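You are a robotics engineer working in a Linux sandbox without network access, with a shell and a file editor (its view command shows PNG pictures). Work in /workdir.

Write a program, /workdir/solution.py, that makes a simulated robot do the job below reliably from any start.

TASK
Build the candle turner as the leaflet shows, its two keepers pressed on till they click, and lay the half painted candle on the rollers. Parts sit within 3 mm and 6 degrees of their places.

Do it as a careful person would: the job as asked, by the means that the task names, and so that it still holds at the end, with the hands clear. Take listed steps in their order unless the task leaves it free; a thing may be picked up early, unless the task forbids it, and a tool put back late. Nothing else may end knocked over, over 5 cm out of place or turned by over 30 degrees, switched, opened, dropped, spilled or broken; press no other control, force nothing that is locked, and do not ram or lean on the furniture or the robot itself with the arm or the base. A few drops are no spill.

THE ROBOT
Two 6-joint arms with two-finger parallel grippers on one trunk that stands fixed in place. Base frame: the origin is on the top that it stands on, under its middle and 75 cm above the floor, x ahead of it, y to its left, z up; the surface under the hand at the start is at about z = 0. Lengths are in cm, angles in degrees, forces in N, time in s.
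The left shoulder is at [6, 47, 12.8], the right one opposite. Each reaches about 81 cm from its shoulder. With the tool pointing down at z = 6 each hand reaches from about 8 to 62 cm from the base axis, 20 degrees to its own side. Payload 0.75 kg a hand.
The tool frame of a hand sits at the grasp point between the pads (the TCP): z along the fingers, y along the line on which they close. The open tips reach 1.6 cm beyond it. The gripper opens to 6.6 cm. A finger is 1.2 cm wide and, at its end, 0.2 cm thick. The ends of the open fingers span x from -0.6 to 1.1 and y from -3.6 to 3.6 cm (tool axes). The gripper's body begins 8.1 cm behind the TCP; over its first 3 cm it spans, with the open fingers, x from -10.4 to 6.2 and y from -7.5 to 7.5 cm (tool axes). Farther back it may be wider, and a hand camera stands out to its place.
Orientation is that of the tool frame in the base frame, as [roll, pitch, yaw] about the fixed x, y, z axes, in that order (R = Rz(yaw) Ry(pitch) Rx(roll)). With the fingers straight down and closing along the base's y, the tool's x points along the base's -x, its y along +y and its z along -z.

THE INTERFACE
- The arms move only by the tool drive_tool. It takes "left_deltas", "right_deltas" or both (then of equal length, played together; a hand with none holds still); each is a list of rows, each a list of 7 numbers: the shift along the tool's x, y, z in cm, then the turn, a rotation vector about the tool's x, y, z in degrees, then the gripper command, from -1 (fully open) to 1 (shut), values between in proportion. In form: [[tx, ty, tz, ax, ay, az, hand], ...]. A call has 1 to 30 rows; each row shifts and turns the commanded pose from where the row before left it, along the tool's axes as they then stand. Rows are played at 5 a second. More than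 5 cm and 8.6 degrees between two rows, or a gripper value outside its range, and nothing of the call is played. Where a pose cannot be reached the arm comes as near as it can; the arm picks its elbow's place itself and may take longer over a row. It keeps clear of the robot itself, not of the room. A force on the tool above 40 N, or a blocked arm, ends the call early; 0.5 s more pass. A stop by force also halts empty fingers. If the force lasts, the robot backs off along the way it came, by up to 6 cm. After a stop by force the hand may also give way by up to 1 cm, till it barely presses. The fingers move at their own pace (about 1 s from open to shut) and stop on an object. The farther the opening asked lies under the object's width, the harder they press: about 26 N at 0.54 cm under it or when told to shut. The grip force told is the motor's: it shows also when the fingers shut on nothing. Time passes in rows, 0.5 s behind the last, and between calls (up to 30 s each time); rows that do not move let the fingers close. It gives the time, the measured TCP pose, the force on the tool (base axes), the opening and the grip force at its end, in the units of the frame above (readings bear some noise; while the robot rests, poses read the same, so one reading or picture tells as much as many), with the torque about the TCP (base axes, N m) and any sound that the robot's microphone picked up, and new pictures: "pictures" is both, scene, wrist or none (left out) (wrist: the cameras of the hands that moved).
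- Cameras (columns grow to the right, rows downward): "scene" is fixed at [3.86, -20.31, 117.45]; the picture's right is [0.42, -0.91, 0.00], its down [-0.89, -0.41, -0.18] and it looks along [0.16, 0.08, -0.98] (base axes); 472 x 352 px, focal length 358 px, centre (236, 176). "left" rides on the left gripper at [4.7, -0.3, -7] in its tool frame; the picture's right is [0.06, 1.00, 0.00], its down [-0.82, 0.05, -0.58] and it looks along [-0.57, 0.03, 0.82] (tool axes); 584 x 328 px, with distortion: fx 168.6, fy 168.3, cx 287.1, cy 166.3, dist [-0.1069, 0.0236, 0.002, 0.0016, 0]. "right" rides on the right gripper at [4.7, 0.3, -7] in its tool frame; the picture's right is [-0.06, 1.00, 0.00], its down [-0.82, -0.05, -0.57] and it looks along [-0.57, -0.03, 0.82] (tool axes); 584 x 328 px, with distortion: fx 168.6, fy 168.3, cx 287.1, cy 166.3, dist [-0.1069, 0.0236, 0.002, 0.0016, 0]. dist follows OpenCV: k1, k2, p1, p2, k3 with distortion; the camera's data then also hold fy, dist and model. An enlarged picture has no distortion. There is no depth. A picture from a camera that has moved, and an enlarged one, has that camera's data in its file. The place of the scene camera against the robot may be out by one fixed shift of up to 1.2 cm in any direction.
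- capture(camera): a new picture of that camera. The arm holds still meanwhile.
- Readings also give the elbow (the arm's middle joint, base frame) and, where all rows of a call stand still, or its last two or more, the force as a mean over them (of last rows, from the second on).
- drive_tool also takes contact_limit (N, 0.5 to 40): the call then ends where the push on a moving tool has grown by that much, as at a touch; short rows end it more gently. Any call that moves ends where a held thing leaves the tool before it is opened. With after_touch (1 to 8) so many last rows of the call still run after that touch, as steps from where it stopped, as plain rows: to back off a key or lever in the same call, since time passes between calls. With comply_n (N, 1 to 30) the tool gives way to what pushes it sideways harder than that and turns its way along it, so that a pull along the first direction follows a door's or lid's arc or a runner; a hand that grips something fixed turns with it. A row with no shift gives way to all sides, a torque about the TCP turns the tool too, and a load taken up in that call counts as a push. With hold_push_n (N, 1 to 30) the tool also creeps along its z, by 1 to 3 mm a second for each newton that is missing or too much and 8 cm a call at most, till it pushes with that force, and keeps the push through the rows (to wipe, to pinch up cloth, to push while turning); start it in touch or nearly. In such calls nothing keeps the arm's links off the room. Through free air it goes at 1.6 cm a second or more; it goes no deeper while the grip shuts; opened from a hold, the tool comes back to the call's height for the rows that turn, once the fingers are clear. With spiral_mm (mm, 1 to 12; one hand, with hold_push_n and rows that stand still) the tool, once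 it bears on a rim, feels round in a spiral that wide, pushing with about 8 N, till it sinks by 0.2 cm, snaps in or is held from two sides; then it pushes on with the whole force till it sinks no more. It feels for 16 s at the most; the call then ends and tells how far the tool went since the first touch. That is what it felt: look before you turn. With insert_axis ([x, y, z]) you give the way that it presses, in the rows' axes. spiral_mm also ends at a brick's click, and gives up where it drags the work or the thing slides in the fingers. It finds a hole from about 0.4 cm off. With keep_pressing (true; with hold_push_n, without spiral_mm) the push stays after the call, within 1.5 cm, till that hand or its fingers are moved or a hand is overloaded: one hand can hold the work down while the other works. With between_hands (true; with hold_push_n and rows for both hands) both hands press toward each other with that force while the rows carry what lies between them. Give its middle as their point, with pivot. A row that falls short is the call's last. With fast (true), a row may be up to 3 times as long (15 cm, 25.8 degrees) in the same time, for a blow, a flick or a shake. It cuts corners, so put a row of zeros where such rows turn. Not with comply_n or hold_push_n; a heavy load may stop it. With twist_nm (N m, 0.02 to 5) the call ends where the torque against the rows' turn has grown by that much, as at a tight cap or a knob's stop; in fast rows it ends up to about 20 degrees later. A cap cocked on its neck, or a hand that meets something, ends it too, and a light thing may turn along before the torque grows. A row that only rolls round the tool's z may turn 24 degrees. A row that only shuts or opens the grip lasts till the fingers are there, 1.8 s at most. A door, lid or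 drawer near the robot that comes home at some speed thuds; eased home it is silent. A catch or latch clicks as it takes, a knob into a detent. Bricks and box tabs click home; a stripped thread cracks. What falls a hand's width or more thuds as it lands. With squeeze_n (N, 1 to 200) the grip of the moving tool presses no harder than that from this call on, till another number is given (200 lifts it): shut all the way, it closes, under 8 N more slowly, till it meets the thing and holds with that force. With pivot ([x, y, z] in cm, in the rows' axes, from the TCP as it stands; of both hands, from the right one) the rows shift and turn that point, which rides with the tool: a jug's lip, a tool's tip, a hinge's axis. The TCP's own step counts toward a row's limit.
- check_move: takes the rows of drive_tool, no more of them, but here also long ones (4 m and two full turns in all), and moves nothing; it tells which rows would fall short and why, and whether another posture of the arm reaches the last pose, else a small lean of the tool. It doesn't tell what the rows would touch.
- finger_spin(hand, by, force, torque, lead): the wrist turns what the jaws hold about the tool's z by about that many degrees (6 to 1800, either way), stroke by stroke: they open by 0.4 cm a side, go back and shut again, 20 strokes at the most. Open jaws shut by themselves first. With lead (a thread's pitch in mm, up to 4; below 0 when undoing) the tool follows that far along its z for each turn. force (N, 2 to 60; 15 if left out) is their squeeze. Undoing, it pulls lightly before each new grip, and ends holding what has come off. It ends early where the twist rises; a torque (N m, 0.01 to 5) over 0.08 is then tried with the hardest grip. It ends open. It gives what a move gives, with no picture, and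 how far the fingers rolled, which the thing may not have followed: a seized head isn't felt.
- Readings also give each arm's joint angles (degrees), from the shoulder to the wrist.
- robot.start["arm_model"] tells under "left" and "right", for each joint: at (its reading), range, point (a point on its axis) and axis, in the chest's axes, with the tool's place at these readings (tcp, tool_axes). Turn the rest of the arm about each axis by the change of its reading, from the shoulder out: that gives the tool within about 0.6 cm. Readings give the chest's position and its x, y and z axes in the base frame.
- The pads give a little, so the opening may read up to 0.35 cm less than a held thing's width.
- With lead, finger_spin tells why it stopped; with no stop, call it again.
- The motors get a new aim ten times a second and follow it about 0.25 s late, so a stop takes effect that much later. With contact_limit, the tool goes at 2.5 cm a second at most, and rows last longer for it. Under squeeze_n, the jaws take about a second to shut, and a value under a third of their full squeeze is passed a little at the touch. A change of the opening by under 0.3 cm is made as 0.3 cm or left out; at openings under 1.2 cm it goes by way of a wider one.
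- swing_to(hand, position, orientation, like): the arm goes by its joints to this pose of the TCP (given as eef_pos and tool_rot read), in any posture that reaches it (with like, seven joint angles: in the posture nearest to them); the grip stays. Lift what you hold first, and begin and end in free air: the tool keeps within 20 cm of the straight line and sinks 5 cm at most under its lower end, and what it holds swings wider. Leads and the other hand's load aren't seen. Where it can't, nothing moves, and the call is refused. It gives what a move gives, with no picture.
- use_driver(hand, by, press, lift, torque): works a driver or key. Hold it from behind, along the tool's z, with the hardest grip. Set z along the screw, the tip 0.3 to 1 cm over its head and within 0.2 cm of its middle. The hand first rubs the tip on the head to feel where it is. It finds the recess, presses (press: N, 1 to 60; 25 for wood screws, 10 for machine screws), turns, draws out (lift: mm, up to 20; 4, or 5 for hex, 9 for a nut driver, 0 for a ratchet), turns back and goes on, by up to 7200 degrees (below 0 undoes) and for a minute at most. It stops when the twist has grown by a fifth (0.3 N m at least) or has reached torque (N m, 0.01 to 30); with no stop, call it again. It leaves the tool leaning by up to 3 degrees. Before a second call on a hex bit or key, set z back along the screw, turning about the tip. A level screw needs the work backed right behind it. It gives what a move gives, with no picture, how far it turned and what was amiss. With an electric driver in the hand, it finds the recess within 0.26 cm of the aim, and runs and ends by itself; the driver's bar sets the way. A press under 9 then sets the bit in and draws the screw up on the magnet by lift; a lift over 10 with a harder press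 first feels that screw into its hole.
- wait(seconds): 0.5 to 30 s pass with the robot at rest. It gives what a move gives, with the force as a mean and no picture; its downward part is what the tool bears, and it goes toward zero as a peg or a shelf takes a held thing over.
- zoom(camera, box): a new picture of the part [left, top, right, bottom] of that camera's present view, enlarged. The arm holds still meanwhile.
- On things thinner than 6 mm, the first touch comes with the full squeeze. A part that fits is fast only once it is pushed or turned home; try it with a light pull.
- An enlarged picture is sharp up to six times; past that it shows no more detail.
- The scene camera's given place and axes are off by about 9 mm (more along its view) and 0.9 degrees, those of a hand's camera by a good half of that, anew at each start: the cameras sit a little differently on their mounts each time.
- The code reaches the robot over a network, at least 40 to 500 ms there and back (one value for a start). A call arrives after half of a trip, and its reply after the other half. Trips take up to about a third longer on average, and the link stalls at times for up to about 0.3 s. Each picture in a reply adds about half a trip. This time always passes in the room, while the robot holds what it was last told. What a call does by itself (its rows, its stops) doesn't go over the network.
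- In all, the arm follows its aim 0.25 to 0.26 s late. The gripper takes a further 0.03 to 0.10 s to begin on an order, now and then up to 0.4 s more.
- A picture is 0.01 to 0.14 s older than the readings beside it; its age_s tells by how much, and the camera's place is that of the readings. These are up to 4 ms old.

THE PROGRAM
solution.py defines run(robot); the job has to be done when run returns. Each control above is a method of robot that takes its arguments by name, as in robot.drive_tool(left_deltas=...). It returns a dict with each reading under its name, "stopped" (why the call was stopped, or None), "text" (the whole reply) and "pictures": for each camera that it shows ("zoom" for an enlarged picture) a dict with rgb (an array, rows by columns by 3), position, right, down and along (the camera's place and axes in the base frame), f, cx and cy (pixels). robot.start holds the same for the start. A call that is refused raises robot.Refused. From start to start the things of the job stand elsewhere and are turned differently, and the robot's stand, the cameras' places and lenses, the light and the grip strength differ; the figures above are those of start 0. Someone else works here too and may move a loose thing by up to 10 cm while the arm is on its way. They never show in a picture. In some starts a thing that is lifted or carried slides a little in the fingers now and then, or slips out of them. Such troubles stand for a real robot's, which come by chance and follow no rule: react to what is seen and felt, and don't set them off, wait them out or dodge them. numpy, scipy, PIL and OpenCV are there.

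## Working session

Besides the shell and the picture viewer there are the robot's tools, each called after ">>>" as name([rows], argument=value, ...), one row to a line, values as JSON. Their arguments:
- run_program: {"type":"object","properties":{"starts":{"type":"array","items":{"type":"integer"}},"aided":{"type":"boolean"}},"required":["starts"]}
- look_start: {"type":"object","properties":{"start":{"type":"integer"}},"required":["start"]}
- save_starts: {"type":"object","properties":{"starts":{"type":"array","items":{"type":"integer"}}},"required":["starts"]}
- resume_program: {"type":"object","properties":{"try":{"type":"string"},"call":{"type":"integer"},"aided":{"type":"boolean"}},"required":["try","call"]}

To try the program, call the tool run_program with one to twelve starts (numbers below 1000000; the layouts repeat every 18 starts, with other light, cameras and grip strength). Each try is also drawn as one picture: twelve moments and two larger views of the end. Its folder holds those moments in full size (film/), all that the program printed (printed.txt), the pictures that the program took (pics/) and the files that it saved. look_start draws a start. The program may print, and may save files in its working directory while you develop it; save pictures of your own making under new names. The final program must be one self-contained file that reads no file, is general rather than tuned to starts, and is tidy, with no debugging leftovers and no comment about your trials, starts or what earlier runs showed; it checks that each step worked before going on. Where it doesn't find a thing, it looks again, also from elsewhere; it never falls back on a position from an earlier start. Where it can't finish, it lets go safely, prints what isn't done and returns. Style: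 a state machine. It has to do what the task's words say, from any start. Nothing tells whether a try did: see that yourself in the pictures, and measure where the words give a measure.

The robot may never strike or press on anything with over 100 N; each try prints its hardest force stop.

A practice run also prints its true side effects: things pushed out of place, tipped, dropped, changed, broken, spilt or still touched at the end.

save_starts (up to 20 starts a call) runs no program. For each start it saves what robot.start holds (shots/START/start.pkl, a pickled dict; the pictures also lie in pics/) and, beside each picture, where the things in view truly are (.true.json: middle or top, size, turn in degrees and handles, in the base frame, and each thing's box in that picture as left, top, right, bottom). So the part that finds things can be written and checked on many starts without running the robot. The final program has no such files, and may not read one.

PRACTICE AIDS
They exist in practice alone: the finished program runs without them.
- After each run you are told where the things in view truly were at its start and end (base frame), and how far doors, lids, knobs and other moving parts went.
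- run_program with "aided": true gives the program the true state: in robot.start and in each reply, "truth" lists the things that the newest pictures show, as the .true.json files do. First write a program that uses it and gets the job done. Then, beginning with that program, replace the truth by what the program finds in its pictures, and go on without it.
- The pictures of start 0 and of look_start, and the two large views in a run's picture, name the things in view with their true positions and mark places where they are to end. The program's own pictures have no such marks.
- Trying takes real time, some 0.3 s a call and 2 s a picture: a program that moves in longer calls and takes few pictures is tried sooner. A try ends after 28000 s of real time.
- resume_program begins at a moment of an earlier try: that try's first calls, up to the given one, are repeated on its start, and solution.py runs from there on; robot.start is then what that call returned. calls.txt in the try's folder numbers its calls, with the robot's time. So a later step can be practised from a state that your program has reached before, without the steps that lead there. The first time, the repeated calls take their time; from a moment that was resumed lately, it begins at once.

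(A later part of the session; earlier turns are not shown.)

```bash
cd /workdir && cat src/b_solids.py | sed -n 1,202p; cat tmp/plantest.py
```

```text
# ----------------------------------------------------------------------------- solids

# Materials: their RGB in the shade, in plain light and in glare, and how much their hue varies.
MATERIALS = {
    "unknown": ((0, 0, 0), (128, 128, 128), (255, 255, 255), 1.0),
    "light": ((100, 100, 100), (160, 160, 160), (255, 255, 255), 1.0),
    "mat": ((58, 66, 78), (105, 122, 144), (140, 160, 187), 0.035),
    "table": ((90, 65, 43), (186, 144, 101), (247, 205, 156), 0.06),
    "wood": ((72, 53, 35), (227, 181, 128), (253, 244, 192), 0.07),
    "walnut": ((42, 27, 18), (119, 83, 61), (163, 121, 97), 0.06),
    "felt": ((66, 68, 55), (134, 144, 125), (190, 198, 179), 0.035),
    "pink": ((85, 35, 47), (222, 93, 125), (253, 175, 205), 0.11),
    "lid": ((150, 138, 127), (235, 232, 227), (255, 255, 255), 0.04),
    "wax": ((135, 128, 128), (228, 221, 220), (255, 255, 255), 0.04),
    "mint": ((112, 148, 141), (188, 237, 229), (238, 255, 255), 0.055),
    "grey": ((52, 52, 53), (160, 160, 162), (200, 201, 203), 0.035),
    "rubber": ((30, 29, 29), (66, 65, 65), (92, 90, 90), 0.04),
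    "steel": ((95, 85, 77), (177, 169, 166), (255, 255, 255), 0.09),
    "finger": ((12, 11, 11), (41, 39, 37), (100, 96, 94), 0.06),
}
MATERIAL = {name: i for i, name in enumerate(MATERIALS)}


def tones(rgb):
    """Log brightness and two log colour ratios."""
    v = np.log(np.asarray(rgb, np.float32) + 8)
    return np.stack([v.mean(-1), v[..., 0] - v[..., 1], v[..., 1] - v[..., 2]], -1)


def ramp(shades):
    """For each hundredth of log brightness: how unusual it is for a material, and the hue there."""
    level, t = np.arange(600) / 100, tones(shades)
    beyond = np.abs(level - np.clip(level, t[0, 0], t[2, 0])) / 0.12
    return np.c_[np.interp(level, t[:, 0], (1.2, 0, 1.0)) + beyond,
                 np.interp(level, t[:, 0], t[:, 1]), np.interp(level, t[:, 0], t[:, 2])]


TONE = tones([m[1] for m in MATERIALS.values()])
RAMP = np.array([ramp(m[:3]) for m in MATERIALS.values()], np.float32)
SPREAD = np.array([m[3] for m in MATERIALS.values()], np.float32)


class Solid:
    """A convex piece along one axis: one outline or two for its ends, or a middle and two radii."""

    def __init__(self, material, axis, ends, outline, radii=None, cut=False, lines=True):
        self.material, self.cut, self.lines = MATERIAL[material], cut, lines
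        self.ends, self.radii = ends, radii
        self.frame = np.roll(np.eye(3), -axis - 1, axis=0)
        outline = np.asarray(outline, float)
        if radii is None:
            rings = outline if outline.ndim == 3 else [outline, outline]
        else:
            self.middle = outline
            a = np.arange(20) * np.pi / 10
            rings = [outline + 1.006 * r * np.c_[np.cos(a), np.sin(a)] for r in radii]
        low, high = (np.c_[r, np.full(len(r), e)] @ self.frame for r, e in zip(rings, ends))
        self.corners = np.r_[low, high]
        self.centre = self.corners.mean(0)
        self.size = np.linalg.norm(self.corners - self.centre, axis=1).max()
        sides = np.cross(np.roll(low, -1, 0) - low, high - low)
        sides /= np.linalg.norm(sides, axis=1)[:, None]
        sides *= np.sign(((low - self.centre) * sides).sum(1))[:, None]
        self.normals = np.r_[sides, [-self.frame[2], self.frame[2]]]
        self.offsets = np.r_[(sides * low).sum(1), -ends[0], ends[1]]
        self.segments = (np.r_[low, high, low], np.r_[np.roll(low, -1, 0), np.roll(high, -1, 0), high])

    def span(self, origin, rays):
        """Where rays enter and leave the piece, and through which faces."""
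        slope = rays @ self.normals.T
        slope[np.abs(slope) < 1e-9] = 1e-9
        t = (self.offsets - self.normals @ origin) / slope
        enter, leave = np.where(slope < 0, t, -np.inf), np.where(slope > 0, t, np.inf)
        i, j, k = enter.argmax(1), leave.argmin(1), np.arange(len(rays))
        return enter[k, i], leave[k, j], self.normals[i], self.normals[j]

    def edges(self, eye):
        """The straight stretches (starts, ends) that may show as lines from `eye`."""
        if self.radii is None:
            return self.segments
        (a0, a1), (r0, r1) = self.ends, self.radii
        e = self.frame @ eye - [*self.middle, 0]
        reach = (r0 + (r1 - r0) * (e[2] - a0) / (a1 - a0)) / (np.hypot(e[0], e[1]) + 1e-9)
        limb = np.arctan2(e[1], e[0]) + np.arccos(np.clip(reach, -1, 1)) * np.array([-1, 1])
        n = 32 if max(r0, r1) > 0.6 else 12
        a, w = np.arange(n) * 2 * np.pi / n, np.pi / n

        def ring(r, at, a):
            return np.c_[self.middle + r * np.c_[np.cos(a), np.sin(a)], np.full(len(a), at)] @ self.frame

        s = 1 + w * w / 3
        return (np.r_[ring(r0, a0, limb), ring(r0 * s, a0, a - w), ring(r1 * s, a1, a - w)],
                np.r_[ring(r1, a1, limb), ring(r0 * s, a0, a + w), ring(r1 * s, a1, a + w)])


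def block(material, x, y, z, **options):
    (x0, x1), (y0, y1) = sorted(x), sorted(y)
    return Solid(material, 2, z, [(x0, y0), (x1, y0), (x1, y1), (x0, y1)], **options)


def rod(material, axis, ends, radius, middle=(0, 0), end_radius=None, **options):
    radii = (radius, radius if end_radius is None else end_radius)
    if ends[0] > ends[1]:
        ends, radii = ends[::-1], radii[::-1]
    return Solid(material, axis, ends, middle, radii, **options)


def both(half, about=0.0):
    return about - half, about + half


class Shape:
    """Solids, of which the first may have others cut out of it."""

    def __init__(self, *solids):
        self.solids = solids
        self.filled = [s for s in solids if not s.cut]
        self.cuts = [s for s in solids if s.cut]
        self.corners = np.concatenate([s.corners for s in self.filled])
        self.low, self.high = self.corners.min(0), self.corners.max(0)
        self.centre = (self.low + self.high) / 2
        self.size = np.linalg.norm(self.corners - self.centre, axis=1).max()

    def trace(self, origin, rays):
        """Depth, material, normal and hollowness of what each unit ray meets first."""
        n = len(rays)
        depth, material = np.full(n, np.inf), np.zeros(n, int)
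        normal, hollow = np.zeros((n, 3)), np.zeros(n, bool)
        for s in self.filled:
            k = rays_near(origin, rays, s.centre, s.size)
            if not len(k):
                continue
            t, out, face, _ = s.span(origin, rays[k])
            inside = np.zeros(len(k), bool)
            if s is self.filled[0] and self.cuts:
                spans = [c.span(origin, rays[k]) for c in self.cuts]
                for t0, t1, _, wall in spans + spans:
                    m = (t0 <= t + 1e-4) & (t < t1)
                    t[m], face[m], inside[m] = t1[m], -wall[m], True
            m = (t < out) & (t > 0) & (t < depth[k])
            k = k[m]
            depth[k], material[k], normal[k], hollow[k] = t[m], s.material, face[m], inside[m]
        return depth, material, normal, hollow

    def distance(self, points):
        """How far points lie outside the shape, at least; negative inside."""
        return np.min([(points @ s.normals.T - s.offsets).max(1) for s in self.filled], axis=0)

    def surface(self, spacing):
        """Points spread over the outside, with their normals and materials."""
        found = []
        for axis, side in itertools.product(range(3), (-1, 1)):
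            counts = np.ceil((self.high - self.low) / spacing).astype(int)
            counts[axis] = 1
            ticks = [a + (b - a) * (np.arange(n) + 0.5) / n for a, b, n in zip(self.low, self.high, counts)]
            eye = self.centre + np.eye(3)[axis] * side * 1000
            rays = np.stack(np.meshgrid(*ticks), -1).reshape(-1, 3) - eye
            rays /= np.linalg.norm(rays, axis=1)[:, None]
            depth, material, normal, hollow = self.trace(eye, rays)
            k = (np.abs(normal[:, axis]) > 0.69) & ~hollow
            found.append((eye + rays[k] * depth[k, None], normal[k], material[k]))
        return [np.concatenate(v) for v in zip(*found)]


def rays_near(origin, rays, centre, size):
    d = centre - origin
    along = rays @ d
    return np.flatnonzero((d @ d - along ** 2 < size ** 2) & (along > -size))


class Body:
    """A shape at a pose."""

    def __init__(self, shape, T):
        self.shape, self.T = shape, T

    @property
    def centre(self):
        return apply(self.T, self.shape.centre)


def clearance(points, bodies):
    """How near the points come to any of the bodies."""
    return min(b.shape.distance(apply(inv(b.T), points)).min() for b in bodies)


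def trace(bodies, origin, rays):
    """For unit rays: depth, index of the body (-1 for none), material, normal, hollowness."""
    n = len(rays)
    depth, which, material = np.full(n, np.inf), np.full(n, -1), np.zeros(n, int)
    normal, hollow = np.zeros((n, 3)), np.zeros(n, bool)
    for i, b in enumerate(bodies):
        k = rays_near(origin, rays, b.centre, b.shape.size)
        if len(k):
            R = b.T[:3, :3]
            t, mat, face, inside = b.shape.trace((origin - b.T[:3, 3]) @ R, rays[k] @ R)
            m = t < depth[k]
            k = k[m]
            depth[k], which[k], material[k], normal[k], hollow[k] = t[m], i, mat[m], face[m] @ R.T, inside[m]
    return depth, which, material, normal, hollow


import sys,json,pickle,time,glob
src=''.join(open(f).read() for f in sorted(glob.glob('src/[a-i]_*.py')));exec(src)
np.set_printoptions(suppress=True,linewidth=200,precision=1)
class R:
    Refused=KeyError
    def check_move(s,**k):
        print('    ask');return {'text':''}
KN={'end post':POST,'plain roller':PLAIN_ROLLER,'drive roller':DRIVE_ROLLER,'hand rest':REST,'half painted candle':CANDLE,'lacquer pot':POT,'axle keeper':KEEPER}
def true_pose(t,B):
    k=KN[t['name']];c=np.array(t['centre'])-B
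    if k is POT and t['tilt']>45: R=turn(EZ,t['yaw'])@turn(EX,90)
    elif k in(KEEPER,REST): R=turn(EZ,t['yaw']+90)
    else: R=np.eye(3)
    return k,pose(c-R@k.shape.centre,R)
def load(n):
    r=R();r.start=pickle.load(open(f'shots/{n}/start.pkl','rb'))
    th={}
    for f in glob.glob(f'shots/{n}/pics/*.true.json'):
        for t in json.load(open(f))['things']: th[(t['name'],tuple(t['centre']))]=t
    th=list(th.values())
    B=np.array([t for t in th if t['name']=='turner base'][0]['centre'])*[1,1,0]
    return r,B,[true_pose(t,B) for t in th if t['name'] in KN]
def desc(a,T):
    return 'tilt%3.0f yaw%4.0f m%2.0f'%(np.degrees(np.arccos(-T[2,2]))*np.sign(-T[2,0]+1e-6),np.degrees(np.arctan2(-T[0,1],T[1,1])),a.margin(T))
if __name__=='__main__':
  G=Ground([Body(BOARD,np.eye(4)),Body(BASE,np.eye(4))])
  for n in map(int,sys.argv[1:]):
    r,B,parts=load(n);arms={s:Arm(r,s) for s in('left','right')}
    for a in arms.values(): a.stand=pose(-B)
    parts=[[k,G.settle(k,T),0] for k,T in parts];print('start',n,B,len(parts))
    for st in leaflet():
        c=[p for p in parts if p[0] is st.kind and not p[2]]
        if not c: print('  missing',st.name);continue
        p=min(c,key=lambda p:np.linalg.norm(p[1][:3,3]-st.seat[:3,3]*[1,3,1]))
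        W=[Body(BOARD,np.eye(4)),Body(BASE,np.eye(4)),Body(STAND,pose(-B))]+[Body(q[0].shape,q[1]) for q in parts if q is not p]
        for i in range(3):
            t=time.time();o=plan(st,p[1],arms,W)
            if o is None: print('  NO PLAN',st.name,p[1][:3,3]);break
            h,S,fin=o
            print('  %-13s %-5s'%(st.name,h.arm.side),p[1][:3,3],desc(h.arm,h.tool_for(p[1])),'open %.1f'%h.opening,'->','seat' if fin else S[:3,3],desc(h.arm,h.tool_for(S)),'%.1fs'%(time.time()-t))
            p[1]=S
            if fin: break
        p[1]=st.seat;p[2]=1
```

```bash
cd /workdir && cat tmp/ed.py && cat src/d_vision.py
```

```text
class Ed:
    def __init__(s,p): s.p='/workdir/'+p;s.s=open(s.p).read()
    def __enter__(s): return s
    def __exit__(s,t,*a):
        if t is None: open(s.p,'w').write(s.s)
    def __call__(s,a,b):
        assert s.s.count(a)==1,(s.s.count(a),a)
        s.s=s.s.replace(a,b)
    def span(s,a,z,b):
        i=s.s.index(a);j=s.s.index(z,i);s.s=s.s[:i]+b+s.s[j:]
# ----------------------------------------------------------------------------- pictures

SLACK = 2.0  # how much wider a colour may stray next to a line than on a plain face


def camera_pose(picture):
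    u, _, vt = np.linalg.svd(np.c_[picture["right"], picture["down"], picture["along"]])
    return pose(picture["position"], u @ vt)


class View:
    """A picture without distortion; T is the camera's pose (x right, y down, z along).

    The robot's limbs and a hand's load may hide things; they are kept in the camera's frame.
    """

    def __init__(self, picture, T=None):
        rgb = np.asarray(picture["rgb"], np.uint8)
        self.f, self.c = picture["f"], np.array([picture["cx"], picture["cy"]]) - 0.5
        self.T = camera_pose(picture) if T is None else T
        if picture.get("dist") is not None:
            K = np.array([[self.f, 0, self.c[0]], [0, picture.get("fy", self.f), self.c[1]], [0, 0, 1]])
            rgb = cv2.undistort(rgb, K, np.array(picture["dist"], float), None,
                                np.array([[self.f, 0, self.c[0]], [0, self.f, self.c[1]], [0, 0, 1]]))
        self.rgb = rgb
        self.size = np.array(rgb.shape[1::-1])
        self.smooth = cv2.GaussianBlur(rgb.astype(np.float32), (0, 0), 0.8)
        self.cast, self.limbs, self.load = np.zeros(2), [], []

    @property
    def eye(self):
        return self.T[:3, 3]

    @property
    def riders(self):
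        return [Body(b.shape, self.T @ b.T) for b in self.limbs + self.load]

    def project(self, points):
        p = (np.atleast_2d(points) - self.eye) @ self.T[:3, :3]
        z = np.maximum(p[:, 2], 1e-3)
        return self.c + self.f * p[:, :2] / z[:, None], p[:, 2]

    def rays(self, pixels):
        d = np.c_[(np.atleast_2d(pixels) - self.c) / self.f, np.ones(len(np.atleast_2d(pixels)))]
        return (d / np.linalg.norm(d, axis=1)[:, None]) @ self.T[:3, :3].T

    def on_level(self, pixels, z):
        d = self.rays(pixels)
        return self.eye + d * ((z - self.eye[2]) / np.minimum(d[:, 2], -1e-3))[:, None]

    def shows(self, pixels, margin=0):
        return ((pixels >= margin) & (pixels <= self.size - 1 - margin)).all(-1)

    def colours(self, pixels):
        flat = pixels.reshape(-1, 2).astype(np.float32)
        pad = -len(flat) % 512
        grid = np.r_[flat, np.zeros((pad, 2), np.float32)].reshape(-1, 512, 2)
        out = cv2.remap(self.smooth, grid, None, cv2.INTER_LINEAR, borderMode=cv2.BORDER_REPLICATE)
        return out.reshape(-1, 3)[:len(flat)].reshape(*pixels.shape[:-1], 3)

    def likeness(self, tone, material, slack=1.0):
        """From 0 to 1: how well tones suit materials."""
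        usual = RAMP[material, (tone[..., 0] * 100).astype(int)]
        hue = ((tone[..., 1:] - self.cast - usual[..., 1:]) ** 2).sum(-1) / SPREAD[material] ** 2
        return (1 + (hue + usual[..., 0] ** 2) / (6 * slack ** 2)) ** -3.0


class Outline:
    """Points on the lines that some bodies should show in a view, and what lies on both sides."""

    def __init__(self, view, targets, others=(), spacing=5.0, limit=900):
        self.view = view
        bodies = list(targets) + [b for b in others if not any(b is t for t in targets)] + view.riders
        a, b, owner = [], [], []
        for i, body in enumerate(targets):
            eye = apply(inv(body.T), view.eye)
            for s in body.shape.solids:
                if s.lines:
                    start, end = s.edges(eye)
                    a.append(apply(body.T, start))
                    b.append(apply(body.T, end))
                    owner.append(np.tile([i, s.radii is not None], (len(start), 1)))
        a, b, owner = np.concatenate(a), np.concatenate(b), np.concatenate(owner)
        length = np.linalg.norm(b - a, axis=1)
        way = (b - a) / (length[:, None] + 1e-9)
        nearest = a + way * np.clip(((view.eye - a) * way).sum(1), 0, length)[:, None]
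        pixels = length * view.f / np.maximum(np.linalg.norm(nearest - view.eye, axis=1), 3)
        count = np.floor(np.minimum(pixels / spacing, 150) + np.arange(len(a)) * 0.618 % 1).astype(int)
        line = np.repeat(np.arange(len(a)), count)
        part = (np.arange(len(line)) - np.repeat(np.cumsum(count) - count, count) + 0.5) / count[line]
        points = a[line] + (b - a)[line] * part[:, None]
        uv, z = view.project(points)
        along = view.project(points + 0.02 * way[line])[0] - uv
        stretch = np.linalg.norm(along, axis=1)
        k = np.flatnonzero((z > 2) & view.shows(uv, 3) & (stretch > 0.002 * view.f / np.maximum(z, 1)))
        k = k[np.linspace(0, len(k) - 1, min(len(k), 4 * limit)).astype(int)]
        points, uv, line = points[k], uv[k], line[k]
        across = along[k][:, ::-1] * [1, -1] / stretch[k, None]
        far = np.linalg.norm(points - view.eye, axis=1)
        n = len(k)
        rays = view.rays(np.r_[uv - 1.6 * across, uv + 1.6 * across])
        rays, depth, which, material, normal, hollow = (
            v.reshape(2, n, *v.shape[1:]) for v in (rays, *trace(bodies, view.eye, rays)))
        slack = 0.08 + 7 * far / view.f
        step = np.abs(np.minimum(depth[0], 1e3) - np.minimum(depth[1], 1e3)) > 2 * slack
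        own, curved = which == owner[line, 0], owner[line, 1] == 1
        slack = slack / np.where(own & curved, np.clip(2 * np.abs((normal * rays).sum(-1)), 0.3, 1), 1)
        mine = own & (np.abs(depth - far) < slack)
        crease = (normal[0] * normal[1]).sum(1) < 0.75
        differ = material[0] != material[1]
        k = np.flatnonzero(mine.any(0) & (depth > far - slack).all(0) & (differ | step | crease))
        k = k[np.linspace(0, len(k) - 1, min(len(k), limit)).astype(int)]
        self.points, self.uv, self.across = points[k], uv[k], across[k]
        self.material, self.line = material[:, k], line[k]
        light = 0.55 * np.maximum(normal[:, k, 2], 0) - 0.45 * hollow[:, k]
        self.shade = light[1] - light[0]
        self.plain = ~differ[k]

    def __len__(self):
        return len(self.points)

    def strength(self, before, after, slope):
        """How well a change from the tones before to those after passes for each point's line."""
        m = self.material.reshape(2, -1, *[1] * (before.ndim - 2))
        change = after - before
        fit = np.sqrt(self.view.likeness(before, m[0], SLACK) * self.view.likeness(after, m[1], SLACK))
        known = (m[0] > 0) & (m[1] > 0)
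        expected = (TONE[m[1]] - TONE[m[0]]) * [0.5, 1, 1]
        expected[..., 0] += 0.5 * self.shade.reshape(m[0].shape)
        change = change * [0.5, 1, 1]
        size = np.linalg.norm(expected, axis=-1)
        agree = (change * expected).sum(-1) / (np.linalg.norm(change, axis=-1) * size + 1e-6)
        sure = known * np.clip(size / 0.2, 0, 1)
        return fit * (1 - sure * 0.85 * np.clip(0.6 - agree, 0, 1)) * slope / (slope + 0.035)

    def candidates(self, reach):
        """Pixels (n, 4, 2) on each point's normal where its line may be, and their weights."""
        t = np.arange(-reach - 3, reach + 4.0)
        line = self.uv[:, None] + t[:, None] * self.across[:, None]
        side = self.across[:, None, ::-1] * [1.5, -1.5]
        rgb = sum(self.view.colours(line + k * side) for k in (-1, 0, 1)) / 3
        tone = tones(rgb)
        level = np.linalg.norm(rgb[:, 2:] - rgb[:, :-2], axis=-1)[:, 1:-1]
        slope = np.linalg.norm((tone[:, 4:-2] - tone[:, 2:-4]) * [0.7, 1, 1], axis=-1) / 2
        left, middle, right = level[:, :-2], level[:, 1:-1], level[:, 2:]
        peak = (middle >= left) & (middle > right) & self.view.shows(line[:, 3:-3], 2)
        weight = self.strength(tone[:, :-6] * 0.5 + tone[:, 1:-5] * 0.5,
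                               tone[:, 6:] * 0.5 + tone[:, 5:-1] * 0.5, slope) * peak
        at = t[3:-3] + np.clip(0.5 * (left - right) / np.minimum(left - 2 * middle + right, -1e-6), -0.5, 0.5)
        best = np.argsort(-weight, axis=1)[:, :4]
        at, weight = np.take_along_axis(at, best, 1), np.take_along_axis(weight, best, 1)
        return self.uv[:, None] + at[..., None] * self.across[:, None], weight

    def best_shift(self, reach):
        """The shift in pixels, within reach, that lays the outline best on the picture."""
        step = max(1.0, reach / 14)
        g = np.arange(-reach, reach + step / 2, step)
        shifts = np.stack(np.meshgrid(g, g), -1).reshape(-1, 2)
        at = self.uv[:, None] + shifts
        w = self.across[:, None] * max(2.0, 0.9 * step)
        before, after = tones(self.view.colours(at - w)), tones(self.view.colours(at + w))
        slope = np.linalg.norm((after - before) * [0.7, 1, 1], axis=-1) / 6
        score = (self.strength(before, after, slope) * self.view.shows(at)).mean(0)
        return shifts[np.argmax(score * (1 - 0.1 * (shifts ** 2).sum(1) / reach ** 2))]


def pixel_grid(view, step):
    u, v = np.meshgrid(np.arange(step / 2, view.size[0], step), np.arange(step / 2, view.size[1], step))
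    return np.c_[u.ravel(), v.ravel()], u.shape


def rough_move(view, bodies, doubt):
    """The move about the eye that lays the bodies' blue and wooden faces best on the picture."""
    rays = view.rays(pixel_grid(view, 14)[0])
    depth, _, material, _, _ = trace(bodies, view.eye, rays)
    blue = material == MATERIAL["mat"]
    k = blue | np.isin(material, [MATERIAL["wood"], MATERIAL["table"]])
    points, sign = rays[k] * depth[k, None], 2.0 * blue[k] - 1
    tone = tones(view.smooth)
    vote = view.likeness(tone, MATERIAL["mat"], SLACK) - view.likeness(tone, MATERIAL["wood"], SLACK)
    vote = np.pad(cv2.GaussianBlur(vote, (0, 0), 3), 1)
    dice, mean, spread = np.random.default_rng(0), np.zeros(6), 3 * doubt
    for count in (1500, 500, 400, 400, 400, 400, 400):
        moves = dice.multivariate_normal(mean, spread, count)
        moved = points @ Rotation.from_rotvec(moves[:, 3:]).as_matrix().transpose(0, 2, 1) + moves[:, None, :3]
        pixels = view.project(moved.reshape(-1, 3) + view.eye)[0]
        u, v = np.clip(pixels + 1.5, 0, view.size + 1).astype(int).T
        votes = vote[v, u].reshape(count, -1)
        score = votes @ sign / (np.abs(votes).sum(1) + 0.05 * len(sign) + 1)
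        best = moves[np.argsort(-score + 0.002 * (moves @ np.linalg.inv(doubt) * moves).sum(1))[:40]]
        mean, spread = best.mean(0), 1.3 * np.cov(best.T)
    return mean


class Fit:
    """The outcome of matching: the move, its covariance, and the share of lines found."""

    def __init__(self, move, covariance, found, count):
        self.move, self.covariance, self.found, self.count = move, covariance, found, count
        self.merit = found


def prefer(fits, margin):
    """The best of the fits, where each has to beat those before it by a margin."""
    best = fits[0]
    for fit in fits[1:]:
        if fit.merit > best.merit + margin:
            best = fit
    return best


def match(views, targets, others, doubt, pivot, cameras=False, reach=(14, 7, 4), guess=None):
    """Finds the rigid move about pivot that lays the targets' lines on the pictures.

    doubt is the move's covariance, or its six standard deviations. Nothing is changed:
    with `cameras`, the views are thought to be off, and the inverse of the move corrects them.
    """
    doubt = np.asarray(doubt, float)
    prior = np.linalg.inv(np.diag(doubt ** 2) if doubt.ndim == 1 else doubt)
    state = np.zeros(6) if guess is None else guess
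    for r in reach:
        move = nudged(np.eye(4), state, pivot)
        moved = [Body(b.shape, move @ b.T) for b in targets]
        rest = [Body(b.shape, move @ b.T) if cameras else b for b in others if not any(b is t for t in targets)]
        lines = [o for o in (Outline(v, moved, rest) for v in views) if len(o) > 3]
        if not lines:
            return Fit(move, np.linalg.inv(prior), 0.0, 0)
        if r > 20:
            seen = [(o, o.uv[:, None] + o.best_shift(r), np.full((len(o), 1), 0.3))
                    for o in (Outline(o.view, moved, rest, limit=160) for o in lines)]
        else:
            seen = [(o, *o.candidates(r)) for o in lines]
        start = [apply(inv(move), o.points) for o, _, _ in seen]
        for width in np.geomspace(0.6 * r, max(1.0, 0.2 * r), 6) * (3 if r > 20 else 1):
            move = nudged(np.eye(4), state, pivot)
            H, g, found, total, count = prior.copy(), -prior @ state, 0.0, 0.0, 0.0
            for (o, pixels, weight), points in zip(seen, start):
                view, points = o.view, apply(move, points)
                uv, z = view.project(points)
                miss = ((pixels - uv[:, None]) * o.across[:, None]).sum(-1)
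                weight = weight / (1 + (miss / width) ** 2) ** 2
                k, best = np.arange(len(uv)), weight.argmax(1)
                miss, weight = miss[k, best], weight[k, best]
                pull = np.c_[o.across, -((uv - view.c) * o.across).sum(1) / view.f] * (view.f / z)[:, None]
                pull = pull @ view.T[:3, :3].T
                J = np.c_[pull, np.cross(points - pivot - state[:3], pull)]
                crowd = 1 + np.bincount(o.line)[o.line] / 6
                w = np.minimum(2 * weight, 1) / crowd / (0.5 + (0.02 * view.f / z) ** 2)
                H += J.T @ (J * w[:, None])
                g += J.T @ (w * miss)
                clear = np.where(o.plain, 0.4, 1.0)
                share = clear / crowd ** 0.75
                found += (share * np.minimum(weight / 0.15, 1) * (np.abs(miss) < 1.5 + 0.05 * view.f / z)).sum()
                total, count = total + share.sum(), count + clear.sum()
            state = state + np.linalg.solve(H, g)
    return Fit(nudged(np.eye(4), state, pivot), np.linalg.inv(H), found / total, count)
```

```bash
cd /workdir && for r in runs/01[6-9]_* runs/020_*; do n=$(grep -c FAILED $r/trace.txt 2>/dev/null); [ "$n" != "0" ] && echo $r $n $(grep FAILED $r/trace.txt 2>/dev/null| head -3 | cut -c1-26 | tr '\n' ';'); done; cat runs/019_*/trace.txt runs/021_start{42,48,55,56,58,59,60,62,63,66,69}/trace.txt | grep " cal " | awk '{print $4, $5}' | sort -n | head -8; cat runs/019_*/trace.txt runs/021_*/trace.txt | grep " cal " | awk '{print $5, $4}' | sort -n | head -8
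```

```text
runs/017_start2
0.66 167
0.67 166
0.67 184
0.68 190
0.68 306
0.69 217
0.69 221
0.69 307
40 0.97
42 0.97
48 1.00
65 0.91
69 0.78
69 0.85
71 0.90
72 0.80
```

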